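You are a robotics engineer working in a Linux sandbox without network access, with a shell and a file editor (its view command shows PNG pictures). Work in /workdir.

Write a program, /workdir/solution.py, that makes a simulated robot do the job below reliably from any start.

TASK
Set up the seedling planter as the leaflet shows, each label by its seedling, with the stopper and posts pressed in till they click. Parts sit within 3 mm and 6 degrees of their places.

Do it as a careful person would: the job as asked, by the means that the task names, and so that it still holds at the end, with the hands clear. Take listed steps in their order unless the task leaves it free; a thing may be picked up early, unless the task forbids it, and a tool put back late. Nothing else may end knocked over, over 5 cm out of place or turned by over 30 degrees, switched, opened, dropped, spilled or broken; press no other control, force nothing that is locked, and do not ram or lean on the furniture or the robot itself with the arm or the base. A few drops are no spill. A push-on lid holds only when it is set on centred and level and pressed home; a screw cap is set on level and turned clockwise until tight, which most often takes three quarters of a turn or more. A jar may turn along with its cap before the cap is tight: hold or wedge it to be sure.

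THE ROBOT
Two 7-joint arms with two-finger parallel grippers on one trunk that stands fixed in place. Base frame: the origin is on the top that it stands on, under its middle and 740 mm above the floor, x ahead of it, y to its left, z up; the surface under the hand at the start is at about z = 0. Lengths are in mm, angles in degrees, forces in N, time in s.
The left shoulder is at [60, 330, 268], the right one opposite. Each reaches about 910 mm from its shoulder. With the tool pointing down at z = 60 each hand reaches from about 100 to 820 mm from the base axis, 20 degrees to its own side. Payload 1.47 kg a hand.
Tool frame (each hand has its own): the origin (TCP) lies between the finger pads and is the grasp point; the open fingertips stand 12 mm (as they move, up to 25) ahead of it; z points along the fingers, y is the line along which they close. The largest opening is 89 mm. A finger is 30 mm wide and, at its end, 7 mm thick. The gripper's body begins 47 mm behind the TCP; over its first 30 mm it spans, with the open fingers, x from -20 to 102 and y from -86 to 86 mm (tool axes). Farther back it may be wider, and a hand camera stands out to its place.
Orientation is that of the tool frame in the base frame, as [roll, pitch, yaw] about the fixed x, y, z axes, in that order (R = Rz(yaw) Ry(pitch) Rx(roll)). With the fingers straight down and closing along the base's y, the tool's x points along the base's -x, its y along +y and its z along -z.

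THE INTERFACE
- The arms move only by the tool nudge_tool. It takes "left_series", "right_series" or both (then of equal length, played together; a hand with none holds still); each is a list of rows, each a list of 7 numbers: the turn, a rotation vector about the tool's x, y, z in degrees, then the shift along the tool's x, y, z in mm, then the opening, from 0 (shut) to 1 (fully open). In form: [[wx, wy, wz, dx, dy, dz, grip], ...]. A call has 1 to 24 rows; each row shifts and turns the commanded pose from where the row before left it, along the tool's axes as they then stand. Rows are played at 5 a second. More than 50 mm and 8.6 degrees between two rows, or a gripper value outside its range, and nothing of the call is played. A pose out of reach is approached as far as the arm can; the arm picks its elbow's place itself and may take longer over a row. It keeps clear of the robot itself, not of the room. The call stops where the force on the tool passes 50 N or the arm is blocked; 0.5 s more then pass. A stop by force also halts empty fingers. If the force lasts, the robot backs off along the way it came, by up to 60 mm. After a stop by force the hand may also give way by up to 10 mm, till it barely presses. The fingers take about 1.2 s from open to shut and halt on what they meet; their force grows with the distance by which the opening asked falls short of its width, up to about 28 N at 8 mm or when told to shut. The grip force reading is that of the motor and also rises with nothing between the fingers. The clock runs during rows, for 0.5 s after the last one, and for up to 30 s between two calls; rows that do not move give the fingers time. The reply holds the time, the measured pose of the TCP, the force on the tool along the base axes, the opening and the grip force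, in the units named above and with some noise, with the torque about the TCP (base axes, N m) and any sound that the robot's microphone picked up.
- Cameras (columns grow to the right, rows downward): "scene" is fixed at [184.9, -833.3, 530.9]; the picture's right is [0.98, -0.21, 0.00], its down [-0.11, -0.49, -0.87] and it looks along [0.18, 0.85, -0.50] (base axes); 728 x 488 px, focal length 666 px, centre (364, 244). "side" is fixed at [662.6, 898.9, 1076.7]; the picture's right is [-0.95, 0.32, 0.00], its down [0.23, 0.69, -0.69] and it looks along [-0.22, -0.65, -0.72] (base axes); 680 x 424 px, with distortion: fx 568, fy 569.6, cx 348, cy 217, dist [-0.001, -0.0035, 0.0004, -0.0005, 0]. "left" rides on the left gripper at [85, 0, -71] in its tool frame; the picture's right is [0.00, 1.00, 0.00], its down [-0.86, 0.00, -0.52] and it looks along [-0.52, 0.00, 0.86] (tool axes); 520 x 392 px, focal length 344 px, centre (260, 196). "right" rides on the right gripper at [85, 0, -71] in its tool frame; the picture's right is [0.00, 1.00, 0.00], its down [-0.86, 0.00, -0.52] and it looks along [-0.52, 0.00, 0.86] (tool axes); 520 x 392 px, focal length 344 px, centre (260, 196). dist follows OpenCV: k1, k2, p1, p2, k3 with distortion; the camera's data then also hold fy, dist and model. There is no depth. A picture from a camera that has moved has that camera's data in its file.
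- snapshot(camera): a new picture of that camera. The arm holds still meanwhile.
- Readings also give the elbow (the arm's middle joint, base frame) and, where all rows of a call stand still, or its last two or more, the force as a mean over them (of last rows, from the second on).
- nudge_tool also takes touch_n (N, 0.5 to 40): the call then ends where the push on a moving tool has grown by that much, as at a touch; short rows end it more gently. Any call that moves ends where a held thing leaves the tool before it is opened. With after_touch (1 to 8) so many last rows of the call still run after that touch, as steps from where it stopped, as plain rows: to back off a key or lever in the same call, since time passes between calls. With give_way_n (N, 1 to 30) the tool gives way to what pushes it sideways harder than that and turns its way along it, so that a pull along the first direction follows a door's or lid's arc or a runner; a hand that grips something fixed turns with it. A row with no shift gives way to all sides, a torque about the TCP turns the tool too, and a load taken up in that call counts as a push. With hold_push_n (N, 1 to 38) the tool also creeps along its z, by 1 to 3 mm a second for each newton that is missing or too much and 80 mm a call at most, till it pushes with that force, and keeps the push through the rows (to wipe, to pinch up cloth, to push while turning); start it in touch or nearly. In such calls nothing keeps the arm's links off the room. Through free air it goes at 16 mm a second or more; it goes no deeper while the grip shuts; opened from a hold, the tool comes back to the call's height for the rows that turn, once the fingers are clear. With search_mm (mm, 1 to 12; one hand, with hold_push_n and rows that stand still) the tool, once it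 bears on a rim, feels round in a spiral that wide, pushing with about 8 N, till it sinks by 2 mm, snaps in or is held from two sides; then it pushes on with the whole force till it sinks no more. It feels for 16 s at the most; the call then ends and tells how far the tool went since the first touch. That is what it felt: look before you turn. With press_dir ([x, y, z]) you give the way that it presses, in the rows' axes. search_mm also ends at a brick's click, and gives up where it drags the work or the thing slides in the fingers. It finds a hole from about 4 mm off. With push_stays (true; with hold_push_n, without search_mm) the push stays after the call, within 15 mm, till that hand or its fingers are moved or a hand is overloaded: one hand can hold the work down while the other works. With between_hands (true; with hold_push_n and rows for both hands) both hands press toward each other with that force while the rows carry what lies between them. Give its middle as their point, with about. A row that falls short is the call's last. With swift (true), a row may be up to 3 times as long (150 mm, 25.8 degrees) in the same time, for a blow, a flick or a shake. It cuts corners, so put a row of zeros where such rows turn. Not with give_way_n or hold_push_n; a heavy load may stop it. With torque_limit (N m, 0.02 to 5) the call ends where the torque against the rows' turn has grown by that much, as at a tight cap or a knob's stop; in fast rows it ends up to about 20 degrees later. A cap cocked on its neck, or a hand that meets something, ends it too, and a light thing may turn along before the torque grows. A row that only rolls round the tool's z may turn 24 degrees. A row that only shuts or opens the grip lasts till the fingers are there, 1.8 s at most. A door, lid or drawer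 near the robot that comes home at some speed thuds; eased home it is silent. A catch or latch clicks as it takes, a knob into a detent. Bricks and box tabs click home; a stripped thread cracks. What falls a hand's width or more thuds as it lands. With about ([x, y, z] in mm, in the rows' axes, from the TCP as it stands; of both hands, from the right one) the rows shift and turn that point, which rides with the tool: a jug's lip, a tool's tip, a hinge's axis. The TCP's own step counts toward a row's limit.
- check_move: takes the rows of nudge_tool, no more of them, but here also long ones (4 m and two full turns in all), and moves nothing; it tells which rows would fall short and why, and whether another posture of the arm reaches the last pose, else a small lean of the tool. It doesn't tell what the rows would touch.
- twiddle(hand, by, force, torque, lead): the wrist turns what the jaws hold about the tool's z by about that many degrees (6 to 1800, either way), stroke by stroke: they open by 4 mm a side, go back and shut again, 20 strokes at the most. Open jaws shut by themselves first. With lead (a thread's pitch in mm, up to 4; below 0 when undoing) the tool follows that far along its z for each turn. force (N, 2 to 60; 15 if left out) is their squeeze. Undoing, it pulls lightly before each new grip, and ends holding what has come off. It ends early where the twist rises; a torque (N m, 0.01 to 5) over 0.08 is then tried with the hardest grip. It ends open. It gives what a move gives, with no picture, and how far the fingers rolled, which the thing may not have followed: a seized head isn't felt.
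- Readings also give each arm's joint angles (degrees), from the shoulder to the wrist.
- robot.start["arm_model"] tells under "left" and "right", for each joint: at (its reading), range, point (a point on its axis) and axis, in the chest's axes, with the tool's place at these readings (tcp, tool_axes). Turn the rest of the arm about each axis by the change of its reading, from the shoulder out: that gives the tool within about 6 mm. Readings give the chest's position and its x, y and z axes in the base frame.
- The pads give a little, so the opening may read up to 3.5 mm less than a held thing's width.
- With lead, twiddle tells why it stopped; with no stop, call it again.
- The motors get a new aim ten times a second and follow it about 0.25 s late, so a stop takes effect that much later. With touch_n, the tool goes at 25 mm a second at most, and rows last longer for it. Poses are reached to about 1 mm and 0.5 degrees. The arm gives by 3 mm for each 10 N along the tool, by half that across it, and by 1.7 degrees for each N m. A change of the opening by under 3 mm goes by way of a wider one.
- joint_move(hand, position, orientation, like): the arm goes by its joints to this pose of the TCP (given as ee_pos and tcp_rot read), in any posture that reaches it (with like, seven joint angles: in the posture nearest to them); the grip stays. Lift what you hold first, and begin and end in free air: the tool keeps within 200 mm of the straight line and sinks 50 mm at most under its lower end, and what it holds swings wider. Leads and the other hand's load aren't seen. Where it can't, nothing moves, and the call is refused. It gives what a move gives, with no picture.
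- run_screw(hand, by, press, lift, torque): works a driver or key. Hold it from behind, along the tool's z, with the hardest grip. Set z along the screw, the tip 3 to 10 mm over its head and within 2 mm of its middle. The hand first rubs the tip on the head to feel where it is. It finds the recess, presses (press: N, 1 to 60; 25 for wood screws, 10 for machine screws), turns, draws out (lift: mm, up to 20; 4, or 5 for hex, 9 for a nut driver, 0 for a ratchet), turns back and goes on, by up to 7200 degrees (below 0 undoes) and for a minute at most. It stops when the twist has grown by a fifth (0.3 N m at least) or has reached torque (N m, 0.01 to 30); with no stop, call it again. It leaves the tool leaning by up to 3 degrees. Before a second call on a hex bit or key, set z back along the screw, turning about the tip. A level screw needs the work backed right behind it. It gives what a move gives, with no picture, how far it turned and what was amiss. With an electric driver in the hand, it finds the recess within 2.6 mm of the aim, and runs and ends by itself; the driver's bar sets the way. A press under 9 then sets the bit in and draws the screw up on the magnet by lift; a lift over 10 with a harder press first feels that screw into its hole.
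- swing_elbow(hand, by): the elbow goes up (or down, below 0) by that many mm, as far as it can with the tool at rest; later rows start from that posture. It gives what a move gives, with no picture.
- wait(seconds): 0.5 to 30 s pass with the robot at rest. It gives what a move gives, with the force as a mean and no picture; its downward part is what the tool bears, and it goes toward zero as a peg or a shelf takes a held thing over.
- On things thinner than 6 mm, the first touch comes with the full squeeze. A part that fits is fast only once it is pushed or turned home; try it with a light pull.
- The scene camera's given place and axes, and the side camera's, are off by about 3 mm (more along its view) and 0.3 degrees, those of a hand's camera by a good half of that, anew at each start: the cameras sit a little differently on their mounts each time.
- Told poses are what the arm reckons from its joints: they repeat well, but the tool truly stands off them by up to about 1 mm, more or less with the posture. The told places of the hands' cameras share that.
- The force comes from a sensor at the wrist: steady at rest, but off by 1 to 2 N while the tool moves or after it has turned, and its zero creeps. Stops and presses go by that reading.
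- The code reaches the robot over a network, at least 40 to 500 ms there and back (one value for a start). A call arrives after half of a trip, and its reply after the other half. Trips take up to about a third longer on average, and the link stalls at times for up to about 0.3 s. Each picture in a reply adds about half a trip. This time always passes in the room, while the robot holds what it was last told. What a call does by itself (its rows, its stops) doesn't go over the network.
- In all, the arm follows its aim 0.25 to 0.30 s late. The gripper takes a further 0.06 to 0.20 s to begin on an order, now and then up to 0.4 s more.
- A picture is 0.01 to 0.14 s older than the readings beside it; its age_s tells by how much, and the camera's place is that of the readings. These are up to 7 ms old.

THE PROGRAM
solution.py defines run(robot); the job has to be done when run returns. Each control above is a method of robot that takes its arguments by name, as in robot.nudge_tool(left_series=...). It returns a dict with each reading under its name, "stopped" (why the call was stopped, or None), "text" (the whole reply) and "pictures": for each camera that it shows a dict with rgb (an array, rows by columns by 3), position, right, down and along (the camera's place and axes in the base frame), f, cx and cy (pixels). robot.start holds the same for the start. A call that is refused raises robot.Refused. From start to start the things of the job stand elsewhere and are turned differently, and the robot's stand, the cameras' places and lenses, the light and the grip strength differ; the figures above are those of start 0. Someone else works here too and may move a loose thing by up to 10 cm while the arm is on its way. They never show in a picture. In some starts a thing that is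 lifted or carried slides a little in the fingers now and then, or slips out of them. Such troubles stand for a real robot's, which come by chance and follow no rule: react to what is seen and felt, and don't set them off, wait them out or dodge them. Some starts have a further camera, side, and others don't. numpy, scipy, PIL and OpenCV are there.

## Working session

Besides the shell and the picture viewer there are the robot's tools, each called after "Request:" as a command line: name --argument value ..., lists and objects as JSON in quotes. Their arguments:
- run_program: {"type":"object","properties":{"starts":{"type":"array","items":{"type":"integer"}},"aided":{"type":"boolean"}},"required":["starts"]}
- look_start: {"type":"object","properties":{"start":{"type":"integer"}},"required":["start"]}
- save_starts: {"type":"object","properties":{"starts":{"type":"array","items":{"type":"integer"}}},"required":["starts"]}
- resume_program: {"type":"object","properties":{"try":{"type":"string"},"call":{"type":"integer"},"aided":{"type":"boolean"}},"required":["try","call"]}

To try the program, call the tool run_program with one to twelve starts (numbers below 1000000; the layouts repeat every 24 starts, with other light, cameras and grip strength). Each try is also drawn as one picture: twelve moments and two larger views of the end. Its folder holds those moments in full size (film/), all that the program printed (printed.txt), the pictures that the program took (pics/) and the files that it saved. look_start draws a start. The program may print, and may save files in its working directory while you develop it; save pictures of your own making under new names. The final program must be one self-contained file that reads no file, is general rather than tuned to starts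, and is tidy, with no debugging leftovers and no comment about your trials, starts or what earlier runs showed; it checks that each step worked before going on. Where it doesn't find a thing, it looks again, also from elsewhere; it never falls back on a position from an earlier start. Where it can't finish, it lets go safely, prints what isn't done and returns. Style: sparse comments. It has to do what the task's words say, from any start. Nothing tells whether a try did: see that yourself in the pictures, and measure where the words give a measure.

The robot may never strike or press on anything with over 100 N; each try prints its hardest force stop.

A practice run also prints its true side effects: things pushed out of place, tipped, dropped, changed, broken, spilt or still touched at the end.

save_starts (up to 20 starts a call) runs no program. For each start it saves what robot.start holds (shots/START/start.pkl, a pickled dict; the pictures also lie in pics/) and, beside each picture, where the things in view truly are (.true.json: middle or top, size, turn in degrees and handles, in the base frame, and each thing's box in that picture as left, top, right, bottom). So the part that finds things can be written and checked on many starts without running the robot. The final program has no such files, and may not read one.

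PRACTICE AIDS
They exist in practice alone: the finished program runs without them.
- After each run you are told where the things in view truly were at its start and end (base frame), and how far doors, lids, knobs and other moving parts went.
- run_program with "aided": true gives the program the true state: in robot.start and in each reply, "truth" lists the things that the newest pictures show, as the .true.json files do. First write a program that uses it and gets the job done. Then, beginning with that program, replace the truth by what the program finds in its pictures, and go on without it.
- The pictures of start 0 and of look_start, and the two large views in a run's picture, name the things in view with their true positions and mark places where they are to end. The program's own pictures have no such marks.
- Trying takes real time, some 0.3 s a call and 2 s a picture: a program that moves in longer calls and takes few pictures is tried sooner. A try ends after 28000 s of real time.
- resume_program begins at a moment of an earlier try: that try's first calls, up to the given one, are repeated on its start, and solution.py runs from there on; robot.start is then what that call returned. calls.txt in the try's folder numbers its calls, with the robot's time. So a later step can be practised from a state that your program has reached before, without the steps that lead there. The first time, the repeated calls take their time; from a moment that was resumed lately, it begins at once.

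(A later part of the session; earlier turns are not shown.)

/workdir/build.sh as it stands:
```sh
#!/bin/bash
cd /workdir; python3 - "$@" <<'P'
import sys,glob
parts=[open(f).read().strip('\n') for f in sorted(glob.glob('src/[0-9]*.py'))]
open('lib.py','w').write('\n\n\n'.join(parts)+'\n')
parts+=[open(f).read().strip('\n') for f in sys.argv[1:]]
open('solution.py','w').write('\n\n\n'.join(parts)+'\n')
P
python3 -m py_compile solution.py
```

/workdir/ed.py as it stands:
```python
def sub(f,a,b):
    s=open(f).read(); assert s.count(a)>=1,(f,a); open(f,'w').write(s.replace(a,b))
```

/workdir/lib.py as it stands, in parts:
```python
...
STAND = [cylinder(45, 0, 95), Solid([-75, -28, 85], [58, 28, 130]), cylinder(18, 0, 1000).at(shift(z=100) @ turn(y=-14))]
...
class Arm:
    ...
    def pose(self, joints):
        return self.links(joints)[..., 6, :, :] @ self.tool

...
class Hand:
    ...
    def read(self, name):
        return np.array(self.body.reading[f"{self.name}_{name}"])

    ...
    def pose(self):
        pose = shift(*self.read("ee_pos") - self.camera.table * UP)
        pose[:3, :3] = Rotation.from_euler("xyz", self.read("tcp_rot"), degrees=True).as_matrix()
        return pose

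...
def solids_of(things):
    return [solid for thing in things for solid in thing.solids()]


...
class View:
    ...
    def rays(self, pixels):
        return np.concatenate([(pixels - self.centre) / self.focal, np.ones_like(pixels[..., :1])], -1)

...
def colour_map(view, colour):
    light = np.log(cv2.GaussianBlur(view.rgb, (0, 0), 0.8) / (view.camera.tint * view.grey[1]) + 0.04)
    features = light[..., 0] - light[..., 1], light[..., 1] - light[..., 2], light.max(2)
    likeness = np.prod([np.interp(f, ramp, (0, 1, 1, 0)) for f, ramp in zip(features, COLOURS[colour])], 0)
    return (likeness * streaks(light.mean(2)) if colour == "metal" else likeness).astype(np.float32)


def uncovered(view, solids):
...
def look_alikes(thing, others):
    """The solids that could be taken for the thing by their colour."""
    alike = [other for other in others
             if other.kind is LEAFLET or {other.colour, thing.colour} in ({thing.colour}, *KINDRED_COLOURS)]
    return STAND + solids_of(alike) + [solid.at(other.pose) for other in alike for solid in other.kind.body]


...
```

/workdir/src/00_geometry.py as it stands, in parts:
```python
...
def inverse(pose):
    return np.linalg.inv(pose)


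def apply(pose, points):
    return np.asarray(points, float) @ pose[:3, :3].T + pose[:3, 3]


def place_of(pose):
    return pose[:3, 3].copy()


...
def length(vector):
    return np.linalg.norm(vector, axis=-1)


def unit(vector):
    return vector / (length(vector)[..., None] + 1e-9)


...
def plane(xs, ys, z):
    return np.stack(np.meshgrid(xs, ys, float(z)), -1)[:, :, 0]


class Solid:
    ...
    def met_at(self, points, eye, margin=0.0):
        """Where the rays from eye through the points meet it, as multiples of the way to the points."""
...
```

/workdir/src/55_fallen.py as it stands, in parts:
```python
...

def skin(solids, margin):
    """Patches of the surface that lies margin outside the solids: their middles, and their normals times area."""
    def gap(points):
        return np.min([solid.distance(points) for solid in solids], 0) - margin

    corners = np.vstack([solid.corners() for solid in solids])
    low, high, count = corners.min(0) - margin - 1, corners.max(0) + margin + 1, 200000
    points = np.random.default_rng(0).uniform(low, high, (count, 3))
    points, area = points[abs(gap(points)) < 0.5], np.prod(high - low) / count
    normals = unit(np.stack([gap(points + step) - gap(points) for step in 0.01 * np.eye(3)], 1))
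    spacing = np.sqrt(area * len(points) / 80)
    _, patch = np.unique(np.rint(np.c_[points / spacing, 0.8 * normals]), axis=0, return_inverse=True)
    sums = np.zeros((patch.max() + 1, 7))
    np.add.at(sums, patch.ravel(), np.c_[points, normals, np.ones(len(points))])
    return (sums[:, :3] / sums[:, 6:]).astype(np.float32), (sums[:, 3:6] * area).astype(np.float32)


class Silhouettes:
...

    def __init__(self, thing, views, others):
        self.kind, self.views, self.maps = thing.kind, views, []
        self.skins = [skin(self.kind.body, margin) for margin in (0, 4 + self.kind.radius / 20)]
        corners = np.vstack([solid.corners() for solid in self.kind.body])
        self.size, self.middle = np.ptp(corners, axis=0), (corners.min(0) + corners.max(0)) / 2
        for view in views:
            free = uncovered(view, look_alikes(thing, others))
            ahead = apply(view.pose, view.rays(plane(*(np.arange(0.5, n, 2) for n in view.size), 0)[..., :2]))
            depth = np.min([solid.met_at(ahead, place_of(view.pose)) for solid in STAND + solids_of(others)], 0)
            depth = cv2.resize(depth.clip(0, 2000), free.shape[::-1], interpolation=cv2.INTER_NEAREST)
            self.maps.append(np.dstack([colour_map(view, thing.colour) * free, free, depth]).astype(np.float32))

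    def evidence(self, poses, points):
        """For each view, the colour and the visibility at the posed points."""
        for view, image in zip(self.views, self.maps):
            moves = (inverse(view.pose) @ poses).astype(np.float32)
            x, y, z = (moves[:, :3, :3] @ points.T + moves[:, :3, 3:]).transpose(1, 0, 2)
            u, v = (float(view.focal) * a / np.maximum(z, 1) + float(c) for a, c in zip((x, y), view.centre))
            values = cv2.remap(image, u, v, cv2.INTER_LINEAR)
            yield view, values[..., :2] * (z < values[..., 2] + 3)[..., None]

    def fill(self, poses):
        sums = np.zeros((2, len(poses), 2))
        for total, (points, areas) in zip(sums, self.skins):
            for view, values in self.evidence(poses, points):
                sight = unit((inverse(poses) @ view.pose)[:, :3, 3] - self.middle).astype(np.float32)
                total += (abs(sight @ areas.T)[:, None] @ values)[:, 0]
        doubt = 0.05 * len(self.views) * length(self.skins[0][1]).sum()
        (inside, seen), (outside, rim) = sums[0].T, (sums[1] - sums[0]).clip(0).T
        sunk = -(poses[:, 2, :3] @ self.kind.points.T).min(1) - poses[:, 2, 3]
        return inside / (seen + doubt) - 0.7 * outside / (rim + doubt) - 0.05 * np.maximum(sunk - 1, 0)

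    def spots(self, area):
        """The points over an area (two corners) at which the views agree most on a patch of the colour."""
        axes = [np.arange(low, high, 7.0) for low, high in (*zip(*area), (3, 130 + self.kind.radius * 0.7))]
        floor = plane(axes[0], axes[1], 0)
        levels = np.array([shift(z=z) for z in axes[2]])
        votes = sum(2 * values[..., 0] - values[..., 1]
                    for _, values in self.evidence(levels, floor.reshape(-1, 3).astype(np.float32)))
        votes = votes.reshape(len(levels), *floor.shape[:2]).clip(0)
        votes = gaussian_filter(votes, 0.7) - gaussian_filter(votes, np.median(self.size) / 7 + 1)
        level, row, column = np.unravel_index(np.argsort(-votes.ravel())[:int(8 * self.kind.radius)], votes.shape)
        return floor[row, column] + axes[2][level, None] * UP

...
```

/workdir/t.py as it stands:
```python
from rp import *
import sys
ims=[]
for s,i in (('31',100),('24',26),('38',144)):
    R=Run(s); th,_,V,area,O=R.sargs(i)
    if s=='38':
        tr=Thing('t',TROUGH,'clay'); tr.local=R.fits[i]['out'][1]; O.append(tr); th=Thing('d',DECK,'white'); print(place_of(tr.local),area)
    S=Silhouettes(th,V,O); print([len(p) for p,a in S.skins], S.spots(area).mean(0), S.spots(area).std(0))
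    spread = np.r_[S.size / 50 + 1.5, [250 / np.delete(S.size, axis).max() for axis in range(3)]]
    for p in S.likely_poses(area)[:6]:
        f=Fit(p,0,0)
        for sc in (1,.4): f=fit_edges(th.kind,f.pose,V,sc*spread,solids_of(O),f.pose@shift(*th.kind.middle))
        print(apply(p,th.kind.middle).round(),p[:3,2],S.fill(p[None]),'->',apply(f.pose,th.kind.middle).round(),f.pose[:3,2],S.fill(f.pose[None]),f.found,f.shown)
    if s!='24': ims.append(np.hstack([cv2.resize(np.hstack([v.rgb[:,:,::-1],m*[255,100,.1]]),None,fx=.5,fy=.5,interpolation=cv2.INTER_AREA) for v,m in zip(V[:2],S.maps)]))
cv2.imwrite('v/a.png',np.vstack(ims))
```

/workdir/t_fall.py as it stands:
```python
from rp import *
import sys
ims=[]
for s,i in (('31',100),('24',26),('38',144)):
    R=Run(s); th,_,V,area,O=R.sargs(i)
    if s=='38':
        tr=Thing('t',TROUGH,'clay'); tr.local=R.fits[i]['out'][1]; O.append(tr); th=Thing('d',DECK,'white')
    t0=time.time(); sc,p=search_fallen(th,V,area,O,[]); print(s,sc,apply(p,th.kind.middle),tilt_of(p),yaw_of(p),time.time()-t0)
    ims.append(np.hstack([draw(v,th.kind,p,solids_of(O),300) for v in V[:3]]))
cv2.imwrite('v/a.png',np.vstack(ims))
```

View /workdir/v/a.png

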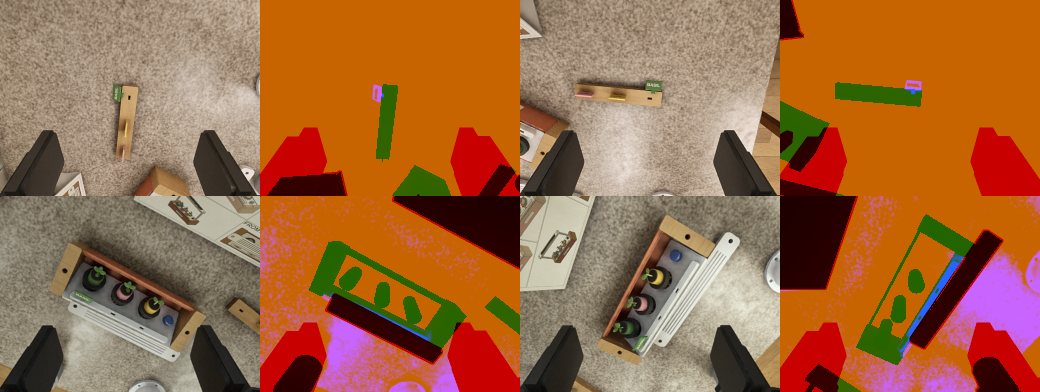

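```bash
cd /workdir && export OMP_NUM_THREADS=1 && cat > t2.py <<'E'
from ed import sub
f='src/55_fallen.py'
sub(f,'len(points) / 80)','len(points) / PATCHES)')
sub(f,'def skin(','PATCHES = 250\n\n\ndef skin(')
s=open(f).read(); a=s.index('    def __init__(self, thing, views, others)'); b=s.index('    def spots(')
s=s[:a]+'''    def __init__(self, thing, views, others):
        self.kind, self.views, self.maps = thing.kind, views, []
        corners = np.vstack([solid.corners() for solid in self.kind.body])
        self.size, self.middle = np.ptp(corners, axis=0), (corners.min(0) + corners.max(0)) / 2
        self.skins = [skin(self.kind.body, margin) for margin in (0, 3 + np.median(self.size) / 6)]
        self.area = length(self.skins[0][1]).sum()
        for view in views:
            free, scale = uncovered(view, look_alikes(thing, others)), view.focal / view.pose[2, 3]
            colour = cv2.morphologyEx(colour_map(view, thing.colour), cv2.MORPH_CLOSE, None, iterations=round(3 * scale))
            both = cv2.GaussianBlur(np.dstack([colour * free, free]), (0, 0), 0.45 * scale * np.sqrt(self.area / PATCHES))
            ahead = apply(view.pose, view.rays(plane(*(np.arange(0.5, n, 2) for n in view.size), 0)[..., :2]))
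            depth = np.min([solid.met_at(ahead, place_of(view.pose)) for solid in STAND + solids_of(others)], 0)
            depth = cv2.resize(depth.clip(0, 2000), free.shape[::-1], interpolation=cv2.INTER_NEAREST)
            self.maps.append(np.dstack([both, depth]).astype(np.float32))

    def evidence(self, poses, points):
        """For each view: the colour at the posed points, how far it counts, and whether the points are unhidden."""
        for view, image in zip(self.views, self.maps):
            moves = (inverse(view.pose) @ poses).astype(np.float32)
            x, y, z = (moves[:, :3, :3] @ points.T + moves[:, :3, 3:]).transpose(1, 0, 2)
            u, v = (float(view.focal) * a / np.maximum(z, 1) + float(c) for a, c in zip((x, y), view.centre))
            colour, free, depth = cv2.split(cv2.remap(image, u, v, cv2.INTER_LINEAR))
            yield view, colour, free, z < depth + 3

    def fill(self, poses):
        sums = np.zeros((2, 3, len(poses)))
        for total, (points, areas) in zip(sums, self.skins):
            for view, colour, free, unhidden in self.evidence(poses, points):
                sight = unit((inverse(poses) @ view.pose)[:, :3, 3] - self.middle).astype(np.float32)
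                facing = (sight @ areas.T).clip(0)
                total += [(facing * part).sum(1) for part in (colour * unhidden, free * unhidden, colour)]
        (explained, shown, _), (_, _, around) = sums
        sunk = -(poses[:, 2, :3] @ self.kind.points.T).min(1) - poses[:, 2, 3]
        return (1.7 * explained - 0.7 * around) / (shown + 0.03 * len(self.views) * self.area) - 0.05 * (sunk - 1).clip(0)

'''+s[b:]
s=s.replace('''        votes = sum(2 * values[..., 0] - values[..., 1]
                    for _, values in self''','''        votes = sum((2 * colour - free) * unhidden
                    for _, colour, free, unhidden in self''')
open(f,'w').write(s)
E
python3 t2.py; ./build.sh; sed -i "s/,('38',144)//" t.py t_fall.py; python3 t.py 2>&1 | grep -v WARN; rm v/a.png; python3 t_fall.py
```

```text
[805, 584] [ 480.48 -299.25   24.67] [ 8.69 12.45 16.38]
[ 478. -299.   13.] [ 0.79 -0.08 -0.6 ] [0.73] -> [ 478. -299.   12.] [ 0.81 -0.08 -0.58] [0.73] 74 117
[ 478. -299.   13.] [-0.79  0.08  0.6 ] [0.46] -> [ 486. -300.    9.] [-0.83  0.08  0.55] [0.56] 61 114
[ 476. -299.    8.] [ 1.   -0.08 -0.06] [0.7] -> [ 476. -299.    7.] [ 0.96 -0.13 -0.25] [0.7] 29 38
[ 476. -299.    8.] [-1.    0.08  0.06] [0.44] -> [ 474. -300.   10.] [-0.99  0.1  -0.03] [0.37] 43 77
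[ 487. -300.    8.] [-1.    0.08  0.04] [0.64] -> [ 486. -300.    4.] [-0.99  0.12  0.11] [0.64] 32 76
[ 487. -300.    8.] [ 1.   -0.08 -0.04] [0.29] -> [ 477. -299.    8.] [ 0.99 -0.11 -0.01] [0.66] 37 63
[393, 435] [345.57   9.02  51.82] [19.78 76.93 25.32]
[343.  36.  60.] [ 0.04  0.03 -1.  ] [0.67] -> [345.  39.  58.] [-0.03  0.   -1.  ] [0.66] 102 107
[343.  35.  72.] [-0.04 -0.03  1.  ] [0.65] -> [345.  39.  68.] [-0.01  0.    1.  ] [0.65] 366 417
[343.  35.  72.] [-0.04 -0.03  1.  ] [0.66] -> [346.  40.  73.] [-0.01 -0.    1.  ] [0.66] 88 410
[343.  36.  60.] [ 0.04  0.03 -1.  ] [0.68] -> [345.  39.  58.] [-0.03  0.   -1.  ] [0.68] 102 107
[344.  43.  67.] [-0.07 -0.06 -1.  ] [0.67] -> [346.  38.  64.] [-0.01 -0.04 -1.  ] [0.66] 81 120
[345.  44.  79.] [0.07 0.06 1.  ] [0.65] -> [345.  39.  69.] [-0.01  0.    1.  ] [0.65] 366 419
31 1.3153234792450963 [ 477.75 -299.44   12.08] 125.78577770169632 84.58528139460516 2.300949811935425
24 1.5548712319510256 [345.08  38.58  58.4 ] 178.31525646512506 85.65370716991602 5.1612708568573
```

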